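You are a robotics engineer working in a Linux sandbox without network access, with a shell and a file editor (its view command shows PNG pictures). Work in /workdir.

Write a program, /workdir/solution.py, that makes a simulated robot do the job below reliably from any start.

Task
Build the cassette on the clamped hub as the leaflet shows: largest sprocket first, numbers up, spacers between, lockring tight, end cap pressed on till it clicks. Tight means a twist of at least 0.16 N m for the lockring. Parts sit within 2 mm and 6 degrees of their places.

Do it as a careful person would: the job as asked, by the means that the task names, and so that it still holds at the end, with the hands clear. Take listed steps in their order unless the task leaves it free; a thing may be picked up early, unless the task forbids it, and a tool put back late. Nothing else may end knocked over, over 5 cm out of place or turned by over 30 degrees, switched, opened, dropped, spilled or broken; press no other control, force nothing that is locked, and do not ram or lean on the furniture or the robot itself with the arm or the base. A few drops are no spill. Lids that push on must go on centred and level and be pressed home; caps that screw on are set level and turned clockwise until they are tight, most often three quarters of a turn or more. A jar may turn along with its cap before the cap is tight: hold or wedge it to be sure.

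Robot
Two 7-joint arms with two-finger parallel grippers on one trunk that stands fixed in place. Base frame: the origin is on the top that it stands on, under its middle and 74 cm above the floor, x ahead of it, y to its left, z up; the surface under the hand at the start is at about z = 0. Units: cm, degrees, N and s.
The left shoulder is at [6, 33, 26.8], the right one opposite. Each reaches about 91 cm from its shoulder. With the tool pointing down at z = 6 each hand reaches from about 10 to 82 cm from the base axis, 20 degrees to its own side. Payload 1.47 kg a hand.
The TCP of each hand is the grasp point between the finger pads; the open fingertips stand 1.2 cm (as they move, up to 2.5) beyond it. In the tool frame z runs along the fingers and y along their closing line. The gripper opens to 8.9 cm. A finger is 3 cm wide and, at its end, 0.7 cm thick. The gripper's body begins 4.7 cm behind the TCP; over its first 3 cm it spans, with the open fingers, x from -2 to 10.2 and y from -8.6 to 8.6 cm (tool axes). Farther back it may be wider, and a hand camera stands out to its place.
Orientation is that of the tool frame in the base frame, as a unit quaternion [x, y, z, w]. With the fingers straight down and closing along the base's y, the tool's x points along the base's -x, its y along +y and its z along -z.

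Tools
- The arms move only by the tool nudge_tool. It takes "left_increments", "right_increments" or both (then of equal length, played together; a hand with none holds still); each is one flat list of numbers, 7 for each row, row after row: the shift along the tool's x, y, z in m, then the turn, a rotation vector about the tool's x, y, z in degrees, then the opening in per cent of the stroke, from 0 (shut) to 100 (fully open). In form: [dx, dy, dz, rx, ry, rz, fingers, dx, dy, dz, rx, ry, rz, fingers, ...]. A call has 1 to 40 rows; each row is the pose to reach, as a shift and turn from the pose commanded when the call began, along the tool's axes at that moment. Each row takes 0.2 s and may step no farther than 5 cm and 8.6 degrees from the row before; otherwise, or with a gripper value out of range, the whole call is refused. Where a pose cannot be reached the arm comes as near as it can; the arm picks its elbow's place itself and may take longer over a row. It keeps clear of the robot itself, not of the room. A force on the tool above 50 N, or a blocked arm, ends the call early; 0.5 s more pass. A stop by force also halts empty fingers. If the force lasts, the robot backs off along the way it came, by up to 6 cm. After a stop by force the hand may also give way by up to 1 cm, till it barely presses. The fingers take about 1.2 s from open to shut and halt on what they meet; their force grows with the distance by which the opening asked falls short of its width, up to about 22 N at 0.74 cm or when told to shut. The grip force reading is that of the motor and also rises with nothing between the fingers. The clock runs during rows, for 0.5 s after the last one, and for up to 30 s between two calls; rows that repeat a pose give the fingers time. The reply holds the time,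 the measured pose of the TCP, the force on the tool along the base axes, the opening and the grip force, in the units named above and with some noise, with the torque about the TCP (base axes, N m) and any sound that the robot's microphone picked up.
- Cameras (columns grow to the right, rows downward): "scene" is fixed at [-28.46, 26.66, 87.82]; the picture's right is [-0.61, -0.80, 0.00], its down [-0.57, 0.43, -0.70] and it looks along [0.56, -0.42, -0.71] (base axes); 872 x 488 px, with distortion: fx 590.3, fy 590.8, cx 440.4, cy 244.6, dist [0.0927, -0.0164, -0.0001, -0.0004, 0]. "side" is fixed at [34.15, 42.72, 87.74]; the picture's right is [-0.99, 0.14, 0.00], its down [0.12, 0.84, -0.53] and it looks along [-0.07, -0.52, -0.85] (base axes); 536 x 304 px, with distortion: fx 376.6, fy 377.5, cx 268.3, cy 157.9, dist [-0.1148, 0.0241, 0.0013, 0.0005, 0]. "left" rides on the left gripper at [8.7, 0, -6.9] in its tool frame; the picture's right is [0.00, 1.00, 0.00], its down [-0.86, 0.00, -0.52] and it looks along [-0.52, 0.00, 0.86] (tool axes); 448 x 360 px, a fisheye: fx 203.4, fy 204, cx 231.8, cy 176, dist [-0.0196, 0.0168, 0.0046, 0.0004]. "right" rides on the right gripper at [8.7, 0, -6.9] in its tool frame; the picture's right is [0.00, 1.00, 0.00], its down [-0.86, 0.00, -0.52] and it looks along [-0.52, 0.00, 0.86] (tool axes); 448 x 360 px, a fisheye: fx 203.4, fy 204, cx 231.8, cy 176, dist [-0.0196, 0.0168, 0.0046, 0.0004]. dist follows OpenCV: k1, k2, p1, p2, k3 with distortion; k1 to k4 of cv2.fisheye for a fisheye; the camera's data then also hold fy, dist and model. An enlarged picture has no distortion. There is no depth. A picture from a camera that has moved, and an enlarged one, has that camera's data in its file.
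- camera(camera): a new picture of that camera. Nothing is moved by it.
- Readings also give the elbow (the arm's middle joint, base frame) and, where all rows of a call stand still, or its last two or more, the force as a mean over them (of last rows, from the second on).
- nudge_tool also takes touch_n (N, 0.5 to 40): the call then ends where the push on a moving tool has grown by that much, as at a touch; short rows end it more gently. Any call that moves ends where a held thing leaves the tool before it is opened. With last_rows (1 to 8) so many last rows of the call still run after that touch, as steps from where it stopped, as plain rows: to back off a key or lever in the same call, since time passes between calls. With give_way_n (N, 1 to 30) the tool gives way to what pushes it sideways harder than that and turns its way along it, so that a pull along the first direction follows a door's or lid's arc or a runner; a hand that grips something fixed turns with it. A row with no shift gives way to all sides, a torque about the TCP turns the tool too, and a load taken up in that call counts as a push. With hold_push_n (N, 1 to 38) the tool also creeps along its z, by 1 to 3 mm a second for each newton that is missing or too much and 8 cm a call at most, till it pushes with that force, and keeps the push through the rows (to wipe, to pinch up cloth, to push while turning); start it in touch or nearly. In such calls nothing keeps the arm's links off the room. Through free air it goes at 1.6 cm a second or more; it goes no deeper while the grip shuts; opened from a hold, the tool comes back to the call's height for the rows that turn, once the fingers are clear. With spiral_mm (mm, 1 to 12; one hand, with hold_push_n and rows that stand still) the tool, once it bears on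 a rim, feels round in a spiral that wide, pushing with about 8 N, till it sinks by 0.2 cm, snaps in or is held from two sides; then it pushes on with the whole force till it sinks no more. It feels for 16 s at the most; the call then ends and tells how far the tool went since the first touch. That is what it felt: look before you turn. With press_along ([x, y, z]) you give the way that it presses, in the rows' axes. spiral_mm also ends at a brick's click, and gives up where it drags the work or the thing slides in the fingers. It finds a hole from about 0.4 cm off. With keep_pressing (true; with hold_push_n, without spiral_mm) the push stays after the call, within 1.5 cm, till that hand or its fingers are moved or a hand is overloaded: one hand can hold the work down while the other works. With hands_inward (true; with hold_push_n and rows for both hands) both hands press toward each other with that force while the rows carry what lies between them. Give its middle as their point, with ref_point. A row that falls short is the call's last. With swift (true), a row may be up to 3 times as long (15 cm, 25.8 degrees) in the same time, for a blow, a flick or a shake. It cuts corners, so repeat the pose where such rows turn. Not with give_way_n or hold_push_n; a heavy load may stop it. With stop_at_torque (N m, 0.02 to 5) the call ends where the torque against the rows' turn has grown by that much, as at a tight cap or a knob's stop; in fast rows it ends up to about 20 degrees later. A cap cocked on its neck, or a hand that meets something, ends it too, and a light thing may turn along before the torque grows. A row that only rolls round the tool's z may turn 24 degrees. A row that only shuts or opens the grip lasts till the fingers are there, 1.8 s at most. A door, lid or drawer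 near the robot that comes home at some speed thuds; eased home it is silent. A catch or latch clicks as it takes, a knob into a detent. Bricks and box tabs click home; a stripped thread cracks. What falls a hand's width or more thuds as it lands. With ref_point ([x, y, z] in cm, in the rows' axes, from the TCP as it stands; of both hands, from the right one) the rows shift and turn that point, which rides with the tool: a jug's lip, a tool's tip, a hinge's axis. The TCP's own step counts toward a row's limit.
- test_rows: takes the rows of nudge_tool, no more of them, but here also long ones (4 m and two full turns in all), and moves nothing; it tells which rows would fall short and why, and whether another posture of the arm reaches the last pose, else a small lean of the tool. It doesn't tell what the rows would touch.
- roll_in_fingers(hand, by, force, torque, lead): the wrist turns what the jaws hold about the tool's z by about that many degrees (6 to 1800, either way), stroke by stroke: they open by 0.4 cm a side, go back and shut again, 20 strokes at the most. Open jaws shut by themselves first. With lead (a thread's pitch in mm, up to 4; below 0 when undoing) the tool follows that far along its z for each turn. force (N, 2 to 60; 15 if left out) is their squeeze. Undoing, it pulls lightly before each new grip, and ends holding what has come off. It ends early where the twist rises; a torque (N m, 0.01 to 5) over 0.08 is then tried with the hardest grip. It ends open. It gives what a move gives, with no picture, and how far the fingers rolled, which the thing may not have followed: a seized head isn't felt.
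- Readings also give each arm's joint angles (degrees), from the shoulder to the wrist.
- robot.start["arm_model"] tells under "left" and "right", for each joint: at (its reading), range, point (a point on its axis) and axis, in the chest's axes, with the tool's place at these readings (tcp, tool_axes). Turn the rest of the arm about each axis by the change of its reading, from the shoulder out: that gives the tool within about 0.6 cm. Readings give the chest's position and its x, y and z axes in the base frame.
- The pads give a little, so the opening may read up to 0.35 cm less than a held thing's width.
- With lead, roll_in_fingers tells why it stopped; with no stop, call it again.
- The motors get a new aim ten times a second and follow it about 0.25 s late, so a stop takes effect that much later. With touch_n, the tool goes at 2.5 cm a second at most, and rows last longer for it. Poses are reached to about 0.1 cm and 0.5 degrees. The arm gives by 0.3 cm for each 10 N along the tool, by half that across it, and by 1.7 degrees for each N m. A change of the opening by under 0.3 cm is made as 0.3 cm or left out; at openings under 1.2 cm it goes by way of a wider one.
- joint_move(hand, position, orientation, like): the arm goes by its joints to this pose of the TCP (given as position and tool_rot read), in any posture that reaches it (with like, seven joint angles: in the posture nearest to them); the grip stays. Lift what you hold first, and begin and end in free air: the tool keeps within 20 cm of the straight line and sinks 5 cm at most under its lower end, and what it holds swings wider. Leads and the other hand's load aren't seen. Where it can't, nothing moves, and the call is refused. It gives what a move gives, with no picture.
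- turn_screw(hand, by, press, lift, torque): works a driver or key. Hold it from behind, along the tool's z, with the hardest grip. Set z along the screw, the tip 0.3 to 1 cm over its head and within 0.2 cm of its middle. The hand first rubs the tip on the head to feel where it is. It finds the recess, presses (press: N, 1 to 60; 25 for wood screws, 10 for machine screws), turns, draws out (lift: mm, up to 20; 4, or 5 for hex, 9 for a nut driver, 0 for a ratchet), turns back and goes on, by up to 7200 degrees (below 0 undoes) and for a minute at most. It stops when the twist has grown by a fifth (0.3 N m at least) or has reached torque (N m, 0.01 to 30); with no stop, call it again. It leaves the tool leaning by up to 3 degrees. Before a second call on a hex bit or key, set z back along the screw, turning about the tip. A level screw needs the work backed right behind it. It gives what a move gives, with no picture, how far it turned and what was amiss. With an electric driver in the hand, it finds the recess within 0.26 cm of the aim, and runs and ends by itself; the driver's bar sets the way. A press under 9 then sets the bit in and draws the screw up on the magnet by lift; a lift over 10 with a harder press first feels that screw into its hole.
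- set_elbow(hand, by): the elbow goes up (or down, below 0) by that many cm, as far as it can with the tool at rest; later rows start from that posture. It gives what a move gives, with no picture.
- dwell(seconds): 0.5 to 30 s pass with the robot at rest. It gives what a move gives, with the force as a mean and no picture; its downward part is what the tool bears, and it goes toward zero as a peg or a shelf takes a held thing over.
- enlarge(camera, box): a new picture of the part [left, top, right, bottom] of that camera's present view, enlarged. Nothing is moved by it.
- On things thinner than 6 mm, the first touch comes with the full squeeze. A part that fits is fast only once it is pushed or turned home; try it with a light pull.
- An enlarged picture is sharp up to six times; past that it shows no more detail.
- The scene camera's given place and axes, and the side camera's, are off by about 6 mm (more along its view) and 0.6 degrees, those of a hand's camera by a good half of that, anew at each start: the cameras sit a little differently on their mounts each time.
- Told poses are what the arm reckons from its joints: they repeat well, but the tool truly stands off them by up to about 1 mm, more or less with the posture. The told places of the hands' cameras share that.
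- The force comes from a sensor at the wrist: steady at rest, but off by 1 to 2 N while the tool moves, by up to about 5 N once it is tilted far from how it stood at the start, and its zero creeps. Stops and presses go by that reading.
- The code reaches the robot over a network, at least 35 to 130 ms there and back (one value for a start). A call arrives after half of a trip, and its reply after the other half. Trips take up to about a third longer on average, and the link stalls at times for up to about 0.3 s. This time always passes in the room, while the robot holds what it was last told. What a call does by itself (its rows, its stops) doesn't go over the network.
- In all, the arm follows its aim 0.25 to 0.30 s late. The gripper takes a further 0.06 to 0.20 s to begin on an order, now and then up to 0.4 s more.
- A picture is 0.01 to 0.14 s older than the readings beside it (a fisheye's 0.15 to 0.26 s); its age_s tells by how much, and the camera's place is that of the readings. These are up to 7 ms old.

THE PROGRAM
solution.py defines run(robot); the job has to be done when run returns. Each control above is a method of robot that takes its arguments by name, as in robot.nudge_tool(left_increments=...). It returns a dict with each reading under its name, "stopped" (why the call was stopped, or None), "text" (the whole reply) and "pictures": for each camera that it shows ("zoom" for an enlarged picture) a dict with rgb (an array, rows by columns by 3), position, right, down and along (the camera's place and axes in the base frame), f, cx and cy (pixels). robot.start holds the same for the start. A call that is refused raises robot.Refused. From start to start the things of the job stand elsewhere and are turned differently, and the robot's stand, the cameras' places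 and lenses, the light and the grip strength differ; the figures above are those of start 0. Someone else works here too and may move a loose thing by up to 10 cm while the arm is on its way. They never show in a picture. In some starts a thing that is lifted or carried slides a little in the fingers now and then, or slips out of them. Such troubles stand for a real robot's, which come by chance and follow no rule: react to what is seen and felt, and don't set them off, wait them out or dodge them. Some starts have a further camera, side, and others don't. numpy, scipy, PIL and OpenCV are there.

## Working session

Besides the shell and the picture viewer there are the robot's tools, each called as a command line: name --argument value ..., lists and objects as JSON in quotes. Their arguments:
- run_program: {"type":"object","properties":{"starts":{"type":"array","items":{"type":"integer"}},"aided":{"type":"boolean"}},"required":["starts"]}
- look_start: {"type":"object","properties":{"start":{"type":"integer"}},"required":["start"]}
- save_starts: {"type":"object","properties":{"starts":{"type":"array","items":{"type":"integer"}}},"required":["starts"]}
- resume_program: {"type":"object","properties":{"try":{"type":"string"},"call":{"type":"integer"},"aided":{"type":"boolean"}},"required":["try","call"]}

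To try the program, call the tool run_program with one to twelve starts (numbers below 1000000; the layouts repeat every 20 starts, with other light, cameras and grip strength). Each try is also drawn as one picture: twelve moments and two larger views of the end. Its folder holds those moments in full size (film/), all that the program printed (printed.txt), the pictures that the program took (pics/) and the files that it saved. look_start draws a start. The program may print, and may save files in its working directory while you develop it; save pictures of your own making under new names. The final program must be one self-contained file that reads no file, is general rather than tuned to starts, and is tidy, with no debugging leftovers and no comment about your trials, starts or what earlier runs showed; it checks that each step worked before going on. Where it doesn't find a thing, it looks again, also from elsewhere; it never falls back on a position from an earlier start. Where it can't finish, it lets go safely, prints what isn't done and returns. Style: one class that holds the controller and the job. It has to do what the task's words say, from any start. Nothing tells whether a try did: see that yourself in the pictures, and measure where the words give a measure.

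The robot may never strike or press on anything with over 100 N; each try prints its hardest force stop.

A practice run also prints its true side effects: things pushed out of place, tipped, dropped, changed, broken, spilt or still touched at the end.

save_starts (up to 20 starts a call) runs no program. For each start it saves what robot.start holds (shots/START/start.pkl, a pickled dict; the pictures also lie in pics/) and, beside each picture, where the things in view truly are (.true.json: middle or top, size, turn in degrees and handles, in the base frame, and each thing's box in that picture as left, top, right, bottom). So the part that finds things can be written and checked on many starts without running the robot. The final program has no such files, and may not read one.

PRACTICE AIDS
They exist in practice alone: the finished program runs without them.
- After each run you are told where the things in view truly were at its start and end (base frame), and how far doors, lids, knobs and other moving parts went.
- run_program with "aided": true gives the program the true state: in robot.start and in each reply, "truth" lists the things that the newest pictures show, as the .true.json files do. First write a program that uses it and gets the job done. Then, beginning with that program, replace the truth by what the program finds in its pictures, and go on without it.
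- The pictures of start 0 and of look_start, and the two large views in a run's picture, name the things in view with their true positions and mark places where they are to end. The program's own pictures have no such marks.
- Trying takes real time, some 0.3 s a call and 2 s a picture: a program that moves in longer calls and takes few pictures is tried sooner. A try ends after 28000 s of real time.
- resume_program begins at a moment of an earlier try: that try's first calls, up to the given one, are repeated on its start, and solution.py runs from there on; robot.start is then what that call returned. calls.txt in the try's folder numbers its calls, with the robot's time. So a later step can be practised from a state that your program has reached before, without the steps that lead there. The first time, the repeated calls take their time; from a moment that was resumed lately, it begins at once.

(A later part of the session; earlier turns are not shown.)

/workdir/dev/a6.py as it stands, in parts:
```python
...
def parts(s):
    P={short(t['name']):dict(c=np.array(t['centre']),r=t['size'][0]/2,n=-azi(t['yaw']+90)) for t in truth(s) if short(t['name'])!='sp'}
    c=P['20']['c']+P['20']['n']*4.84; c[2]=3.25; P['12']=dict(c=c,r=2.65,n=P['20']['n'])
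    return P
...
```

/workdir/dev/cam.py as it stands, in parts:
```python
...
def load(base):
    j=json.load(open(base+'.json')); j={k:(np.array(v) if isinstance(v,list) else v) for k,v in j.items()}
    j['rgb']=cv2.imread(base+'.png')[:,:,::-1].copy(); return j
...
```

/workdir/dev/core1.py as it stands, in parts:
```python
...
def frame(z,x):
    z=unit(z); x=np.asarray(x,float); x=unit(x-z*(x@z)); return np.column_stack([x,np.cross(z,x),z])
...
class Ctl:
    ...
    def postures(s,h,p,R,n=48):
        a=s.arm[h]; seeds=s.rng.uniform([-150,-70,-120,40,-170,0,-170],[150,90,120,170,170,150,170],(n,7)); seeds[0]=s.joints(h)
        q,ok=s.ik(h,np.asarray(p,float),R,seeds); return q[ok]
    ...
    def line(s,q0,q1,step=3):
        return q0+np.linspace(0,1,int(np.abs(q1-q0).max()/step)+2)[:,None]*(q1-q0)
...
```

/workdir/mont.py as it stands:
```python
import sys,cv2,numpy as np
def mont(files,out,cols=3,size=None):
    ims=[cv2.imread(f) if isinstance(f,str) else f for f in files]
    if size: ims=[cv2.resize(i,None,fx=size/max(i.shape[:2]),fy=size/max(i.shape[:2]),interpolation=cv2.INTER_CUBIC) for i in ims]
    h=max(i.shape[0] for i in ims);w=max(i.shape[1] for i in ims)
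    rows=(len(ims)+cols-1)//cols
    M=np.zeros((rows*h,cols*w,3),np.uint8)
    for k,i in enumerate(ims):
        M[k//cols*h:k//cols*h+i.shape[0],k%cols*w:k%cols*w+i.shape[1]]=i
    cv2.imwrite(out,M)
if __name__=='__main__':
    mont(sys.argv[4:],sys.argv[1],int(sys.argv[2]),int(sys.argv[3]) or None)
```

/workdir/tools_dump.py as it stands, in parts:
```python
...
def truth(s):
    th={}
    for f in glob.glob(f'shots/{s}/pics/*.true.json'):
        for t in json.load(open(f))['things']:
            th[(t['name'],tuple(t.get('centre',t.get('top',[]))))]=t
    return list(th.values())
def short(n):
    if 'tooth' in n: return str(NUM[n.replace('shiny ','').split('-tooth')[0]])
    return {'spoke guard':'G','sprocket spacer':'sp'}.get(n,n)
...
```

View /workdir/v/a.png

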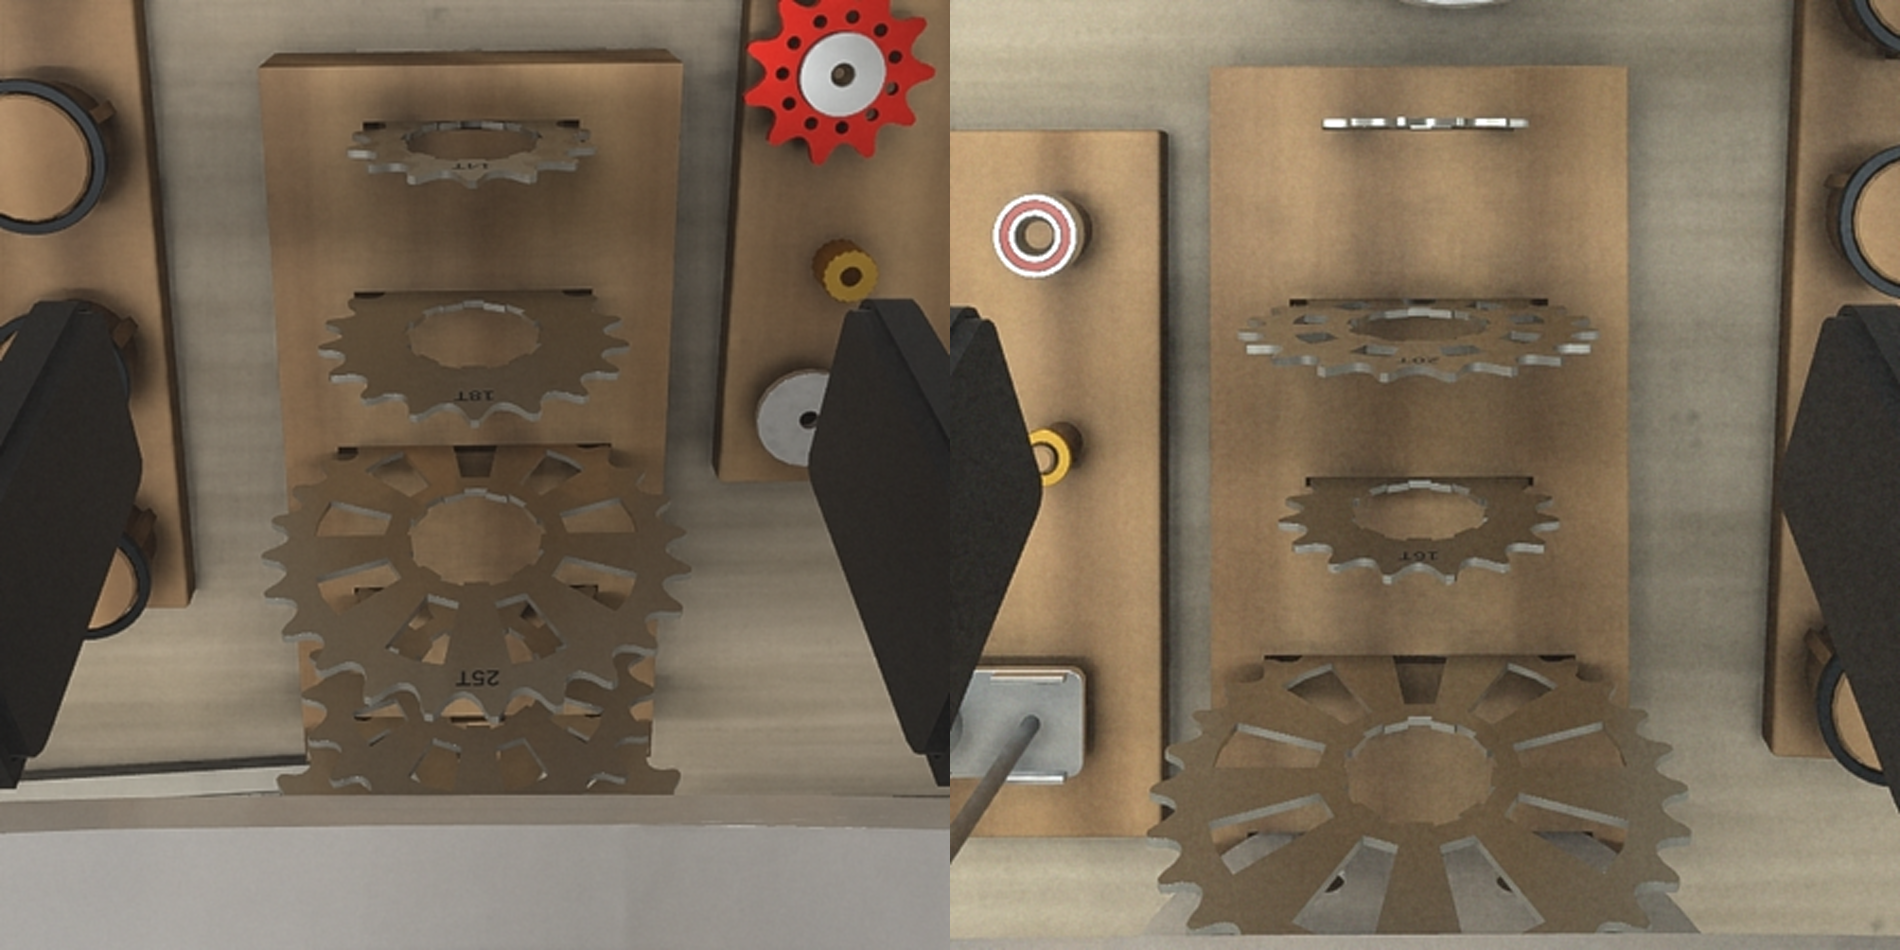

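```bash
cd /workdir; cat > dev/a10.py <<'EOF'
import sys; sys.path.insert(0,'.'); sys.path.insert(0,'dev')
from tools_dump import *; from cam import *
from scipy.spatial.transform import Rotation as Rot
for s in range(20):
    st=pickle.load(open(f'shots/{s}/start.pkl','rb')); out=f'{s:2d}'
    for h in ('left','right'):
        p=st['pictures'][h]; R=Rot.from_quat(st[h+'_tool_rot']).as_matrix()
        out+=f" {np.round(R.T@(np.array(p['position'])-st[h+'_position']),1)} {np.round(R.T@p['along'],2)} f{p['f']:.0f} c{p['cx']:.0f},{p['cy']:.0f} {p['rgb'].shape[:2]}"
    T=truth(s); out+=' z '+str(sorted({t['centre'][2] for t in T if short(t['name'])=='sp'}))+str([t['centre'][2] for t in T if short(t['name']) in('32',)])
    print(out,st['chest position'])
EOF
python3 dev/a10.py; python3 mont.py v/a.png 5 400 shots/{0..19}/pics/*_scene.png
```

```text
 0 [ 8.6  0.  -6.9] [-0.52  0.    0.86] f203 c232,176 (360, 448) [ 8.7  0.  -6.9] [-0.52  0.    0.86] f203 c232,176 (360, 448) z [2.7][7.3] [-0.01, -0.0, 26.8]
 1 [ 8.7 -0.1 -6.9] [-0.52  0.    0.86] f203 c232,176 (360, 448) [ 8.7 -0.  -6.9] [-0.52  0.    0.86] f203 c232,176 (360, 448) z [2.7][7.3] [-0.01, 0.0, 26.8]
 2 [ 8.7 -0.2 -6.9] [-0.52  0.    0.86] f203 c232,176 (360, 448) [ 8.6 -0.  -6.9] [-0.52  0.    0.86] f203 c232,176 (360, 448) z [2.7][7.3] [-0.0, -0.0, 26.79]
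 3 [ 8.7 -0.1 -6.9] [-0.52  0.    0.86] f203 c232,176 (360, 448) [ 8.6  0.  -6.9] [-0.52  0.    0.86] f203 c232,176 (360, 448) z [2.7][7.3] [-0.01, 0.0, 26.82]
 4 [ 8.6 -0.1 -6.9] [-0.52  0.    0.86] f203 c232,176 (360, 448) [ 8.7  0.  -6.9] [-0.52  0.    0.86] f203 c232,176 (360, 448) z [2.7][7.3] [0.01, 0.0, 26.81]
 5 [ 8.7 -0.1 -6.9] [-0.52  0.    0.86] f203 c232,176 (360, 448) [ 8.7  0.  -6.9] [-0.52 -0.    0.86] f203 c232,176 (360, 448) z [2.7][7.3] [-0.0, 0.01, 26.8]
 6 [ 8.7 -0.1 -6.9] [-0.52 -0.    0.86] f203 c232,176 (360, 448) [ 8.7 -0.  -6.9] [-0.52 -0.    0.86] f203 c232,176 (360, 448) z [2.7][7.3] [-0.01, 0.01, 26.81]
 7 [ 8.6 -0.1 -6.9] [-0.52  0.    0.85] f203 c232,176 (360, 448) [ 8.7  0.  -6.9] [-0.52  0.    0.86] f203 c232,176 (360, 448) z [2.7][7.3] [0.01, 0.01, 26.8]
 8 [ 8.6  0.1 -6.9] [-0.52  0.    0.86] f203 c232,176 (360, 448) [ 8.7  0.  -6.9] [-0.52  0.    0.86] f203 c232,176 (360, 448) z [2.7][7.3] [0.0, -0.0, 26.81]
 9 [ 8.8 -0.  -6.9] [-0.52 -0.    0.86] f203 c232,176 (360, 448) [ 8.6  0.  -6.9] [-0.52  0.    0.86] f203 c232,176 (360, 448) z [2.7][7.3] [0.02, -0.0, 26.8]
10 [ 8.6  0.  -6.9] [-0.52  0.    0.86] f203 c232,176 (360, 448) [ 8.7  0.  -6.9] [-0.52  0.    0.86] f203 c232,176 (360, 448) z [2.7][7.3] [-0.01, -0.01, 26.79]
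11 [ 8.7  0.1 -6.9] [-0.52  0.    0.86] f203 c232,176 (360, 448) [ 8.7 -0.  -6.9] [-0.52  0.    0.86] f203 c232,176 (360, 448) z [2.7][7.3] [-0.01, -0.01, 26.79]
12 [ 8.7 -0.1 -6.9] [-0.52  0.    0.86] f203 c232,176 (360, 448) [ 8.6  0.  -6.9] [-0.52  0.    0.86] f203 c232,176 (360, 448) z [2.7][7.3] [-0.0, 0.0, 26.79]
13 [ 8.8  0.1 -6.9] [-0.52  0.    0.86] f203 c232,176 (360, 448) [ 8.7 -0.  -6.9] [-0.52  0.    0.86] f203 c232,176 (360, 448) z [2.7][7.3] [0.0, -0.0, 26.8]
14 [ 8.6 -0.1 -6.9] [-0.52  0.    0.85] f203 c232,176 (360, 448) [ 8.7  0.  -6.9] [-0.52  0.    0.86] f203 c232,176 (360, 448) z [2.7][7.3] [-0.01, -0.0, 26.81]
15 [ 8.7 -0.1 -6.9] [-0.52  0.    0.86] f203 c232,176 (360, 448) [ 8.6 -0.  -6.9] [-0.52 -0.    0.86] f203 c232,176 (360, 448) z [2.7][7.3] [0.02, -0.01, 26.8]
16 [ 8.6  0.  -6.9] [-0.52 -0.    0.86] f203 c232,176 (360, 448) [ 8.7 -0.  -6.9] [-0.52  0.    0.86] f203 c232,176 (360, 448) z [2.7][7.3] [0.01, 0.0, 26.8]
17 [ 8.7  0.1 -6.9] [-0.52 -0.    0.85] f203 c232,176 (360, 448) [ 8.7 -0.  -6.9] [-0.52  0.    0.86] f203 c232,176 (360, 448) z [2.7][7.3] [-0.0, 0.0, 26.81]
18 [ 8.6 -0.  -6.9] [-0.52 -0.    0.86] f203 c232,176 (360, 448) [ 8.7  0.  -6.9] [-0.52 -0.    0.86] f203 c232,176 (360, 448) z [2.7][7.3] [0.0, 0.0, 26.79]
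19 [ 8.8  0.1 -6.9] [-0.52 -0.    0.86] f203 c232,176 (360, 448) [ 8.7 -0.  -6.9] [-0.52  0.    0.86] f203 c232,176 (360, 448) z [2.7][7.3] [-0.0, -0.01, 26.78]
```

View /workdir/v/a.png

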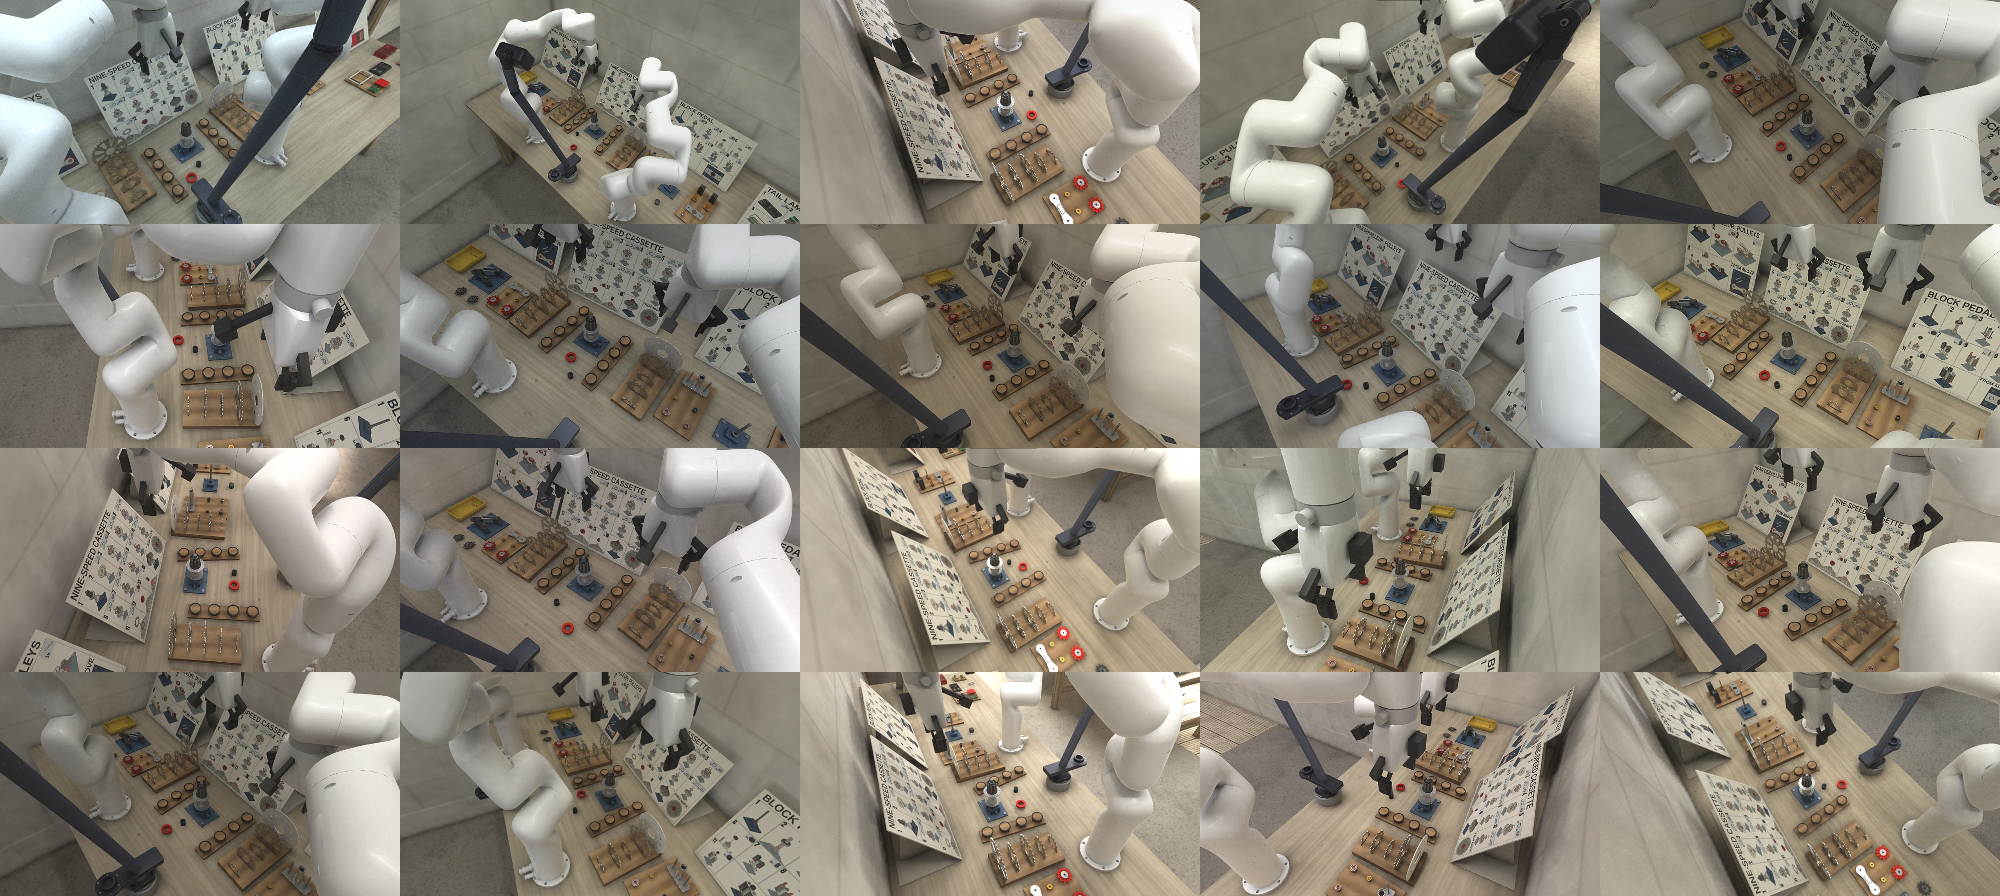

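```bash
mkdir -p /workdir/src; cd /workdir/src; cat > p0_head.py <<'EOF'
"""Builds a nine-speed cassette on a clamped hub.

Sprockets are pinched by their faces and fed onto the splines from the side while the other hand's camera watches
from above. Spacers, lockring and end cap are taken by their rims and lined up with the carrying hand's own camera.
Lengths are in cm and angles in degrees; a pose is a pair (position, rotation matrix) in the base frame.
"""
import cv2
import numpy as np
from scipy.optimize import least_squares, linear_sum_assignment
from scipy.spatial.transform import Rotation

HANDS = ("left", "right")
OTHER = {"left": "right", "right": "left"}
UP = np.array([0.0, 0.0, 1.0])
STROKE = 8.9

# The right arm with all joints at zero, from the foot of its column; the left arm is its mirror image.
FOOT = np.array([6.0, -33.0, 0.0])
JOINT_POINTS = [(0, 0, 26.8), (0, 0, 26.8), (0, 0, 56.1), (5.25, 0, 56.1), (-2.5, 0, 90.35), (-2.5, 0, 90.35),
                (-10.1, 0, 100.05)]
JOINT_AXES = [(0, 0, 1), (0, 1, 0)] * 3 + [(0, 0, 1)]
JOINT_RANGE = np.array([(-175, 175), (-116, 118), (-175, 175), (-3, 181), (-175, 175), (-95, 178), (-175, 175)], float)
ZERO_TCP = (-10.1, 0, 115.03)
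ZERO_TOOL = np.diag([-1.0, -1.0, 1.0])
REST = np.array([-35, -40, 0, 115, 0, 105, 0], float)
CAMERA_PLACE = np.array([8.7, 0.0, -6.9])
CAMERA_AXES = np.array([[0, 1, 0], [-0.8555, 0, -0.5178], [-0.5178, 0, 0.8555]]).T

# Balls that wrap the robot: (link, x, y, z, radius) for an arm, (x, y, z, radius) for a gripper and the mast.
ARM_BALLS = np.array([
    (0, 0, 0, 0.5, 6.4), (0, 0, 0, 7, 5.2), (0, 0, 0, 14, 5.2), (1, 0, 0, 21, 5.3), (1, 0, -1, 27, 5.8),
    (2, 0, 8.5, 26.8, 5.6), (2, 0, 9, 33, 5.2), (2, 0, 6, 39.5, 5.2), (2, 0, 0.5, 42.5, 5.2), (3, 0, 0, 49, 4.9),
    (3, 5.25, 0.5, 56.1, 5.2), (4, 5.25, -8, 56.1, 5), (4, 1, -8.5, 61.5, 4.8), (4, -2.5, -6, 67, 4.8),
    (4, -2.5, -0.5, 69, 4.8), (5, -2.5, 0, 75, 4.4), (5, -2.5, -2, 81, 4.4), (5, -2.5, -7, 84.5, 4.2),
    (5, -2.5, -7, 90.35, 4.4), (6, -2.5, 0.5, 90.35, 4.5), (6, -10.1, 0, 89, 4.5), (6, -10.1, 0, 95, 4.3)])
GRIPPER_BALLS = np.array([(0, 0, -15.5, 4.3), (0, 0, -11.5, 4.4), (0, 2.2, -7.6, 3.3), (0, -2.2, -7.6, 3.3),
                          (9.1, 0, -8.2, 2.1), (5.5, 0, -10.5, 1.2), (-4.2, 0, -10, 2.7)])
MAST_BALLS = np.array([(0, 0, 2, 4.8), (3.5, 0, 8.5, 3.2), (-1, 0, 8.5, 3.4), (-8, 0, 8.5, 3.4), (-18, 0, 74, 5),
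                       (-19, 0, 82, 7), (-15, 0, 90, 9)] + [(1.24 - 0.26 * z, 0, z, 2.8) for z in range(13, 70, 4)])

EOF
cat > p1_util.py <<'EOF'

def unit(v):
    return np.asarray(v, float) / np.linalg.norm(v, axis=-1, keepdims=True)


def heading(angle):
    """Level unit vectors at these angles from the base's x axis."""
    a = np.radians(angle)
    return np.stack([np.cos(a), np.sin(a), 0 * a], -1)


def turn(axis, angle):
    return Rotation.from_rotvec(np.asarray(axis, float) * angle, degrees=True).as_matrix()


def tool_frame(along, closing):
    """The tool's axes for fingers that point this way and close along that line."""
    return np.column_stack([np.cross(closing, along), closing, along])


def wrap(angle, period):
    return (angle + period / 2) % period - period / 2


def finger_reach(width):
    """How far the fingertips stand beyond the TCP at this opening."""
    return np.sqrt(30.25 - (width / 2 - 0.89) ** 2) - 2.99


def level(xy, z):
    return np.array([xy[0], xy[1], z], float)


EOF
cat > p3_arm.py <<'EOF'
    # ------------------------------------------------------------------ arm model and planning

    @staticmethod
    def mirrored(hand, points):
        return (np.asarray(points, float) + FOOT) * [1, -1 if hand == "left" else 1, 1]

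    def chain(self, hand, q):
        """Rotation and shift of every link, and the joints' axes at zero, for a batch of postures."""
        points = self.mirrored(hand, JOINT_POINTS)
        axes = np.array(JOINT_AXES, float) * [1, 1, -1 if hand == "left" else 1]
        cross = np.cross(np.eye(3), axes[:, None])
        a = np.radians(np.atleast_2d(q))[..., None, None]
        own = np.eye(3) + np.sin(a) * cross + (1 - np.cos(a)) * (cross @ cross)
        own_shift = points[..., None] - own @ points[..., None]
        rot, shift = np.tile(np.eye(3), (len(a), 8, 1, 1)), np.zeros((len(a), 8, 3))
        for j in range(7):
            shift[:, j + 1] = shift[:, j] + (rot[:, j] @ own_shift[:, j])[..., 0]
            rot[:, j + 1] = rot[:, j] @ own[:, j]
        return rot, shift, points, axes

    def forward(self, hand, q):
        rot, shift, _, _ = self.chain(hand, q)
        return rot[:, 7] @ self.mirrored(hand, ZERO_TCP) + shift[:, 7], rot[:, 7] @ ZERO_TOOL

    def inverse(self, hand, p, axes, q, steps):
        """Damped least squares from a batch of postures; gives the postures and which of them reach their pose."""
        for _ in range(steps):
            rot, shift, points, hinges = self.chain(hand, q)
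            tcp = rot[:, 7] @ self.mirrored(hand, ZERO_TCP) + shift[:, 7]
            twist = Rotation.from_matrix(axes @ ZERO_TOOL @ rot[:, 7].transpose(0, 2, 1)).as_rotvec()
            error = np.hstack([(p - tcp) / 30, twist])
            if np.abs(error).max() < 1e-5:
                break
            hinge = (rot[:, :7] @ hinges[..., None])[..., 0]
            lever = tcp[:, None] - (rot[:, :7] @ points[..., None])[..., 0] - shift[:, :7]
            jac = np.concatenate([np.cross(hinge, lever) / 30, hinge], 2)
            dq = np.degrees(jac @ np.linalg.solve(jac.transpose(0, 2, 1) @ jac + 1e-3 * np.eye(6), error[..., None]))
            q = q + dq[..., 0] / np.maximum(1, np.abs(dq).max(1) / 30)
            q = np.clip(q, JOINT_RANGE[:, 0] + 4, JOINT_RANGE[:, 1] - 4)
        return q, np.abs(error).max(1) < 1e-3

    def balls(self, hand, q, width=None):
        """Centres, radii and links of the balls round an arm; link 8 stands for the fingers and their load."""
        width = self.opening[hand] if width is None else width
        half, tip = width / 2, finger_reach(width)
        knuckles = [(0, s * (3.9 + 0.72 * half), -4.3 - 0.5 * half, 1.5) for s in (1, -1)]
        fingers = [(0, s * (half + y), tip - z, 1.55) for s in (1, -1) for y, z in ((1, 4.3), (0.4, 1.4))]
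        tool = np.vstack([GRIPPER_BALLS, knuckles, fingers, self.load[hand]])
        link = np.r_[ARM_BALLS[:, 0], [7] * (len(GRIPPER_BALLS) + 2), [8] * (4 + len(self.load[hand]))].astype(int)
        centres = np.vstack([self.mirrored(hand, ARM_BALLS[:, 1:4]),
                             self.mirrored(hand, ZERO_TCP) + tool[:, :3] @ ZERO_TOOL])
        rot, shift, _, _ = self.chain(hand, q)
        moved = (rot[:, np.minimum(link, 7)] @ centres[..., None])[..., 0] + shift[:, np.minimum(link, 7)]
        return moved, np.r_[ARM_BALLS[:, 4], tool[:, 3]], link

    def clearance(self, hand, q, width=None, at_work=False, other=None):
        """The least gap round the arm in each posture. At work, the fingers may come close to the parts."""
        centres, radii, link = self.balls(hand, q, width)
        theirs, their_radii, _ = self.balls(OTHER[hand], self.joints(OTHER[hand]) if other is None else other)
        fixed = np.vstack([MAST_BALLS, np.c_[theirs[0], their_radii]])
        c, r = centres[:, link >= 2], radii[link >= 2]
        apart = (c ** 2).sum(2)[..., None] + (fixed[:, :3] ** 2).sum(1) - 2 * c @ fixed[:, :3].T
        gap = (np.sqrt(np.maximum(apart, 0)) - r[:, None] - fixed[:, 3]).min((1, 2))
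        i, j = np.nonzero(np.minimum(link, 7) - link[:, None] >= 3)
        gap = np.minimum(gap, (np.linalg.norm(centres[:, i] - centres[:, j], axis=2) - radii[i] - radii[j]).min(1))
        gap = np.minimum(gap, centres[:, link >= 7, 0].min(1) + 15)
        if at_work:
            c, r = c[:, link[link >= 2] < 8], r[link[link >= 2] < 8]
        for middle, axes, half in self.boxes:
            out = np.abs((c - middle) @ axes) - half
            away = np.linalg.norm(np.maximum(out, 0), axis=2) + np.minimum(out.max(2), 0)
            gap = np.minimum(gap, (away - r).min(1))
        for middle, normal, radius, half in self.drums():
            along = (c - middle) @ normal
            across = np.sqrt(np.maximum(((c - middle) ** 2).sum(2) - along ** 2, 0))
            away = np.hypot(np.maximum(np.abs(along) - half, 0), np.maximum(across - radius, 0))
            gap = np.minimum(gap, (away - r).min(1))
        return gap

    def stations(self, hand, tracks, width=None, other=None, seeds=24, start=None):
        """Postures from which the tool can follow the poses of a track: (track, first posture, last posture, cost)."""
        index = np.repeat(np.arange(len(tracks)), seeds)
        q = self.rng.uniform([-120, -70, -120, 40, -170, 0, -170], [120, 90, 120, 170, 170, 150, 170], (len(index), 7))
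        q[::seeds] = self.joints(hand) if start is None else start
        first, cost = q, np.zeros((len(index), 3))
        for k in range(len(tracks[0])):
            p, axes = (np.array([track[k][n] for track in tracks])[index] for n in (0, 1))
            new, fine = self.inverse(hand, p, axes, q, 10 if k else 40)
            first = first if k else new
            swing = np.abs(new - q).max(1) * (k > 0)
            fine &= swing < 50
            index, first, q, cost, swing = index[fine], first[fine], new[fine], cost[fine], swing[fine]
            if not len(q):
                break
            gap = self.clearance(hand, q, width, k > 0, other)
            room = np.minimum(q - JOINT_RANGE[:, 0], JOINT_RANGE[:, 1] - q).min(1)
            cost = np.maximum(cost, np.c_[60 * (3 - gap), 10 * (20 - room), 5 * (swing - 20)])
            index, first, q, cost = (a[gap > 0.3] for a in (index, first, q, cost))
            if not len(q):
                break
        return index, first, q, cost.sum(1)

    @staticmethod
    def between(q0, q1, step=3):
        return q0 + np.linspace(0, 1, int(np.abs(q1 - q0).max() / step) + 2)[:, None] * (q1 - q0)

    def route(self, hand, start, goal, margin):
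        """Postures that lead from start to goal on straight joint paths, found by growing two random trees."""
        need = np.minimum(margin, self.clearance(hand, [start, goal]) - 0.2)

        def free(a, b):
            for step in (12, 3):
                q = self.between(a, b, step)
                near = [n + np.abs(q - end).max(1) / 15 for n, end in zip(need, (start, goal))]
                if (self.clearance(hand, q) < np.minimum(margin, np.minimum(*near))).any():
                    return False
            return True

        def samples(count, spread):
            q = start + self.rng.uniform(0, 1, (count, 1)) * (goal - start) + self.rng.normal(0, 1, (count, 7)) * spread
            return np.clip(q, JOINT_RANGE[:, 0] + 8, JOINT_RANGE[:, 1] - 8)

        if free(start, goal):
            return [goal]
        vias = samples(400, self.rng.uniform(6, 40, (400, 1)))
        vias = vias[self.clearance(hand, vias) > margin]
        for via in vias[np.argsort(np.linalg.norm(vias - start, axis=1) + np.linalg.norm(vias - goal, axis=1))[:100]]:
            if free(start, via) and free(via, goal):
                return [via, goal]
        trees = [[[start]], [[goal]]]
        for n in range(1200):
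            aim = samples(1, 25 + n / 20)[0]
            mine = min(trees[n % 2], key=lambda branch: np.linalg.norm(branch[-1] - aim))
            tip = mine[-1] + (aim - mine[-1]) * min(1, self.rng.uniform(8, 35) / np.abs(aim - mine[-1]).max())
            if not free(mine[-1], tip):
                continue
            trees[n % 2].append(mine + [tip])
            theirs = min(trees[1 - n % 2], key=lambda branch: np.linalg.norm(branch[-1] - tip))
            if free(tip, theirs[-1]):
                path = (mine + [tip] + theirs[::-1])[::-1 if n % 2 else 1]
                short, i = [], 0
                while i < len(path) - 1:
                    i = next(j for j in range(len(path) - 1, i, -1) if j == i + 1 or free(path[i], path[j]))
                    short.append(path[i])
                return short
        return None

    def hops(self, hand, q0, q1):
        """Splits a straight joint path into pieces that joint_move follows as they are."""
        p = self.forward(hand, self.between(q0, q1))[0]
        straight = np.linspace(p[0], p[-1], len(p))
        if p[:, 2].min() > min(p[0, 2], p[-1, 2]) - 3.5 and np.linalg.norm(p - straight, axis=1).max() < 16:
            return [q1]
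        return self.hops(hand, q0, (q0 + q1) / 2) + self.hops(hand, (q0 + q1) / 2, q1)

EOF
cat > p4_move.py <<'EOF'
    # ------------------------------------------------------------------ motion

    def joints(self, hand):
        return np.array(self.reading[hand + "_joint angles"], float)

    def pose(self, hand):
        return (np.array(self.reading[hand + "_position"], float),
                Rotation.from_quat(self.reading[hand + "_tool_rot"]).as_matrix())

    def width(self, hand):
        return self.reading[hand + "_gripper_width"]

    def travel(self, hand, goal):
        """Takes the arm to a posture through free air."""
        for margin in (2.5, 3.5, 1.5, 4.5, 1.0):
            try:
                for via in self.route(hand, self.joints(hand), goal, margin) or []:
                    for q in self.hops(hand, self.joints(hand), via):
                        p, axes = (a[0] for a in self.forward(hand, q))
                        self.reading = self.robot.joint_move(
                            hand=hand, position=p.tolist(), like=q.tolist(),
                            orientation=Rotation.from_matrix(axes).as_quat().tolist())
                        self.log('jm', hand, p, q, 'dq', np.abs(self.joints(hand) - q).max(), self.reading['stopped'])  #DBG
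                        self.aim[hand] = self.pose(hand) if self.reading["stopped"] else (p, axes)
                    if via is goal and np.linalg.norm(self.pose(hand)[0] - p) < 0.6:
                        return
            except self.robot.Refused:
                self.log('REFUSED', hand, q)  #DBG
                continue
        raise RuntimeError(f"the {hand} arm found no free way")

    def go(self, hand, tracks, extra=None, width=None):
        """Takes the arm to the start of the track that suits it best, and tells which track that is."""
        index, first, _, cost = self.stations(hand, tracks, width)
        if not len(index):
            raise RuntimeError(f"the {hand} arm cannot get to its work")
        cost = cost + 0.5 * np.linalg.norm(first - self.joints(hand), axis=1)
        best = np.argmin(cost if extra is None else cost + np.asarray(extra)[index])
        self.travel(hand, first[best])
        return index[best]

    def park(self, hand):
        goal = np.r_[REST[:6], np.clip(self.joints(hand)[6], -120, 120)]
        if np.abs(self.joints(hand) - goal)[:6].max() > 8:
            self.travel(hand, goal)

    def glide(self, hand, poses, opening=None, step=3.5, spin=7.0, rest=1, **options):
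        """Moves the tool straight through these poses; tells whether it got to the last one."""
        if opening is not None:
            self.opening[hand] = opening
        p0, axes0 = self.aim[hand]
        way = [self.aim[hand]]
        for p, axes in poses:
            last_p, last_axes = way[-1]
            twist = Rotation.from_matrix(axes @ last_axes.T).as_rotvec(degrees=True)
            count = int(max(1, np.ceil(np.linalg.norm(p - last_p) / step), np.ceil(np.linalg.norm(twist) / spin)))
            way += [(last_p + (p - last_p) * k / count, turn(twist, k / count) @ last_axes) for k in range(1, count + 1)]
        way = way[1:] + way[-1:] * rest
        rows = [np.r_[(p - p0) @ axes0 / 100, Rotation.from_matrix(axes0.T @ axes).as_rotvec(degrees=True),
                      np.clip(100 * self.opening[hand] / STROKE, 0, 100)] for p, axes in way[:40]]
        self.reading = self.robot.nudge_tool(**{hand + "_increments": np.ravel(rows).tolist()}, **options)
        reached = self.pose(hand)[0]
        self.log('glide', hand, way[-1][0], 'err', reached - way[-1][0], np.degrees(Rotation.from_matrix(self.pose(hand)[1] @ way[-1][1].T).magnitude()), 'w', self.width(hand), 'F', self.reading[hand + '_ft_force'], (self.reading['stopped'] or '')[:70], [l for l in self.reading['text'].split('\n') if 'reach' in l or 'sound' in l or 'heard' in l])  #DBG
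        if self.reading["stopped"] or "out of reach" in self.reading["text"] or "hold_push_n" in options:
            self.aim[hand] = reached, self.pose(hand)[1]
            return False
        self.aim[hand] = way[:40][-1]
        return len(way) <= 40 or self.glide(hand, poses[-1:], None, step, spin, rest, **options)

    def shift(self, hand, by, **options):
        p, axes = self.aim[hand]
        return self.glide(hand, [(p + by, axes)], **options)

    def grip(self, hand, opening):
        self.shift(hand, np.zeros(3), opening=opening, rest=0)

EOF
```

```text
(no output)
```

```bash
cd /workdir/src; cat > p0b_parts.py <<'EOF'
# The parts, largest first: teeth (0 for the spoke guard) and outer radius.
PLATES = [(0, 7.1)] + [(n, 0.635 / np.sin(np.pi / n) + 0.2) for n in (32, 28, 25, 22, 20, 18, 16, 14, 12)]
PLATE_THICK, SLOT_FLOOR, SLOT_PITCH, RACK_TOP = 0.18, 0.6, 4.84, 2.0
SPACER_RADIUS, SPACER_THICK, PEG_TOP = 2.1, 0.255, 2.85
FLANGE_TOP, BODY_TOP, AXLE_TOP = 10.3, 14.5, 16.0
EOF
cat > p2_init.py <<'EOF'
class CassetteBuilder:
    def __init__(self, robot):
        self.robot = robot
        self.reading = robot.start
        self.rng = np.random.default_rng(1)
        self.aim = {hand: self.pose(hand) for hand in HANDS}
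        self.opening = {hand: STROKE for hand in HANDS}
        self.load = {hand: np.zeros((0, 4)) for hand in HANDS}
        self.mount = {hand: np.zeros(6) for hand in HANDS}
        self.hub = None
        self.racked = {}
        self.stacked = 0
        self.boxes = self.room(np.array([26.0, 0, 0]), clutter=17)

    def log(self, *items):  #DBG
        print(f"[{self.reading['t']:.0f}]", *[np.round(i, 2).tolist() if isinstance(i, (np.ndarray, float, np.floating)) else i for i in items])  #DBG

    @staticmethod
    def room(hub, clutter=3.0):
        """Boxes round the bench top, the leaflets that lean behind the hub, the wall and the kits to both sides."""
        lean, square = turn([0, 1, 0], 33), np.eye(3)
        return [(hub + [0, 0, -40], square, np.array([150, 150, 40])),
                (hub + [10, 0, 0], square, np.array([26, 150, clutter])),
                (hub + [14, 0, 0] + lean @ [10, 0, 15], lean, np.array([10, 150, 15])),
                (hub + [41, 0, 50], square, np.array([8, 150, 60])),
                (hub + [3, -46, 0], square, np.array([10, 14, 11])),
                (hub + [3, 50, 0], square, np.array([10, 14, 8]))]

    def drums(self):
        """Cylinders round the hub, its stack and the racked plates: (middle, axis, radius, half height)."""
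        drums = [(middle, face, PLATES[k][1], 0.1) for k, (middle, face) in self.racked.items()]
        if self.hub is not None:
            drums += [(level(self.hub, 8.0), UP, 1.8, 8.0), (level(self.hub, 5.5), UP, 7.1 if self.stacked else 3.3, 5.5)]
            drums += [(level(self.hub, 12.0), UP, 4.5, 0.8)] * (self.stacked > 6)
        return drums

EOF
cat > p5_pic.py <<'EOF'
    # ------------------------------------------------------------------ pictures

    @staticmethod
    def camera_pose(eye, target, bearing):
        """The tool pose that puts a hand's camera at eye, aimed at target, with the fingers toward this bearing."""
        along = unit(target - eye)
        right = unit(np.cross(heading(bearing), along))
        axes = np.column_stack([right, np.cross(along, right), along]) @ CAMERA_AXES.T
        return eye - axes @ CAMERA_PLACE, axes

    def look(self, hand, eye, target, bearings=range(0, 360, 20)):
        """Brings a hand's camera to eye, aimed at target; gives the bearing that it took."""
        bearings = list(bearings)
        return bearings[self.go(hand, [[self.camera_pose(eye, target, b)] for b in bearings])]

    def snap(self, hand, target, radius):
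        """An enlarged picture of everything within this radius of the target."""
        lens = self.robot.start["pictures"][hand]
        p, axes = self.pose(hand)
        local = ((target - p) @ axes - CAMERA_PLACE) @ CAMERA_AXES
        off_axis = np.arctan2(np.hypot(*local[:2]), local[2])
        half = np.clip(lens["f"] * np.arctan(radius / np.linalg.norm(local)), 37, 150)
        middle = [lens["cx"], lens["cy"]] + lens["f"] * off_axis * unit(local[:2] + 1e-9)
        middle = np.clip(middle, half, np.array(lens["rgb"].shape[1::-1]) - half - 1)
        box = [int(v) for v in np.r_[middle - half, middle + half]]
        return self.develop(hand, self.robot.enlarge(camera=hand, box=box)["pictures"]["zoom"])

    @staticmethod
    def develop(hand, shot):
        rgb = cv2.GaussianBlur(np.asarray(shot["rgb"], np.float32), (0, 0), 0.7)
        axes = Rotation.from_matrix(np.column_stack([shot["right"], shot["down"], shot["along"]])).as_matrix()
        return {"hand": hand, "tone": np.log(rgb + 10), "place": np.array(shot["position"], float), "axes": axes,
                "f": shot["f"], "centre": np.array([shot["cx"], shot["cy"]], float)}

    def camera(self, picture, mount=None):
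        """The place and axes of a picture's camera, with the error of its mount taken out."""
        mount = self.mount[picture["hand"]] if mount is None else mount
        return picture["place"] + picture["axes"] @ mount[:3], picture["axes"] @ turn(mount[3:], 1)

    def project(self, picture, points, mount=None):
        place, axes = self.camera(picture, mount)
        local = (points - place) @ axes
        return local[..., :2] / np.maximum(local[..., 2:], 0.1) * picture["f"] + picture["centre"]

    def on_level(self, picture, pixel, z):
        """Where the sight line through a pixel meets the level z."""
        place, axes = self.camera(picture)
        ray = axes @ np.r_[(pixel - picture["centre"]) / picture["f"], 1]
        return place + ray * (z - place[2]) / ray[2]

EOF
cat > ../dev/x1.py <<'EOF'
HUBS={0:(26,-9),1:(31,11),2:(26,1),3:(26,-4),4:(36,16),5:(31,-9),6:(36,16),7:(36,16),8:(26,1),9:(31,11),10:(36,6),11:(36,6),12:(36,-4),13:(26,-4),14:(36,16),15:(31,11),16:(36,-14),17:(31,1),18:(36,16),19:(31,-4)}
def layout(robot):
    T=[t for t in robot.start['truth'] if 'spacer' in t['name'] or 'tooth' in t['name']]
    return min(TRUE,key=lambda s:sum(min(np.linalg.norm(np.array(t['centre'])-c) for c in TRUE[s]['all']) for t in T))
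def run(robot):
    c=CassetteBuilder(robot); s=layout(robot); print('layout',s)
    for h,y in (('left',12),('right',-12)):
        c.park(OTHER[h]); eye=np.array([27,y,47.]); print(c.look(h,eye,level(eye,0))); c.shift(h,np.zeros(3)); c.snap(h,level(eye,0),60)
    c.hub=np.array([*HUBS[s],0.]); c.boxes=c.room(c.hub)
    c.racked={k:(np.array(m),np.array(n)) for k,(m,n) in TRUE[s]['plates'].items()}
    for h in ('right','left'):
        c.park(OTHER[h]); b=c.look(h,level(c.hub,34),c.hub); c.shift(h,np.zeros(3)); c.snap(h,c.hub,30); c.snap(h,level(c.hub,12),4.5)
        b2=c.look(h,level(c.hub,34),c.hub,range(b+120,b+241,20)); c.shift(h,np.zeros(3)); c.snap(h,c.hub,30); c.snap(h,level(c.hub,12),4.5); print('bearings',b,b2)
        ks=[1,4,3,6,8] if h=='left' else [0,2,7,5,9]
        mid=np.mean([c.racked[k][0] for k in ks],0); n=c.racked[ks[0]][1]
        try:
            print(c.look(h,level(mid+n*14,38),mid)); c.shift(h,np.zeros(3)); c.snap(h,mid,15)
        except RuntimeError as e: print(e)
        for k in (ks[0],ks[-1]):
            m,n=c.racked[k]; r=PLATES[k][1]; T=[]
            for g in (1,-1):
                R=tool_frame(-UP,g*n); p=level(m,max(m[2]+r+9,19)); T.append([(p,R),(p+n*(7 if k<2 else -7),R),(p,R),(m+UP*(r+1),R)])
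            try:
                c.grip(h,2); i=c.go(h,T); c.shift(h,np.zeros(3)); c.snap(h,m,r+2.5); c.glide(h,[T[i][1]]); c.snap(h,m,r+2.5); c.shift(h,UP*6,opening=STROKE)
            except RuntimeError as e: print(k,e)
EOF
cat > ../dev/mk_true.py <<'EOF'
import sys; sys.path.insert(0,'.')
from tools_dump import *
O=['G','32','28','25','22','20','18','16','14','12']; D={}
for s in range(20):
    T=truth(s); P={}
    for t in T:
        n=short(t['name'])
        if n!='sp': a=np.radians(t['yaw']+90); P[O.index(n)]=(t['centre'],[round(-float(np.cos(a)),4),round(-float(np.sin(a)),4),0])
    c=np.array(P[5][0])+4.84*np.array(P[5][1]); c[2]=3.25; P[9]=(c.round(2).tolist(),P[5][1])
    D[s]=dict(all=[t['centre'] for t in T],plates=P,sp=[t['centre'] for t in T if short(t['name'])=='sp'])
open('dev/true.py','w').write('TRUE='+repr(D)+'\n')
EOF
cd ..; python3 dev/mk_true.py; cat > mk.sh <<'EOF'
#!/bin/bash
cd /workdir; cat src/p*.py > dev/sol.py; cat dev/sol.py "$@" > solution.py; python3 -m py_compile solution.py
EOF
chmod +x mk.sh; ./mk.sh dev/true.py dev/x1.py; ls src
```

```text
p0_head.py
p0b_parts.py
p1_util.py
p2_init.py
p3_arm.py
p4_move.py
p5_pic.py
```

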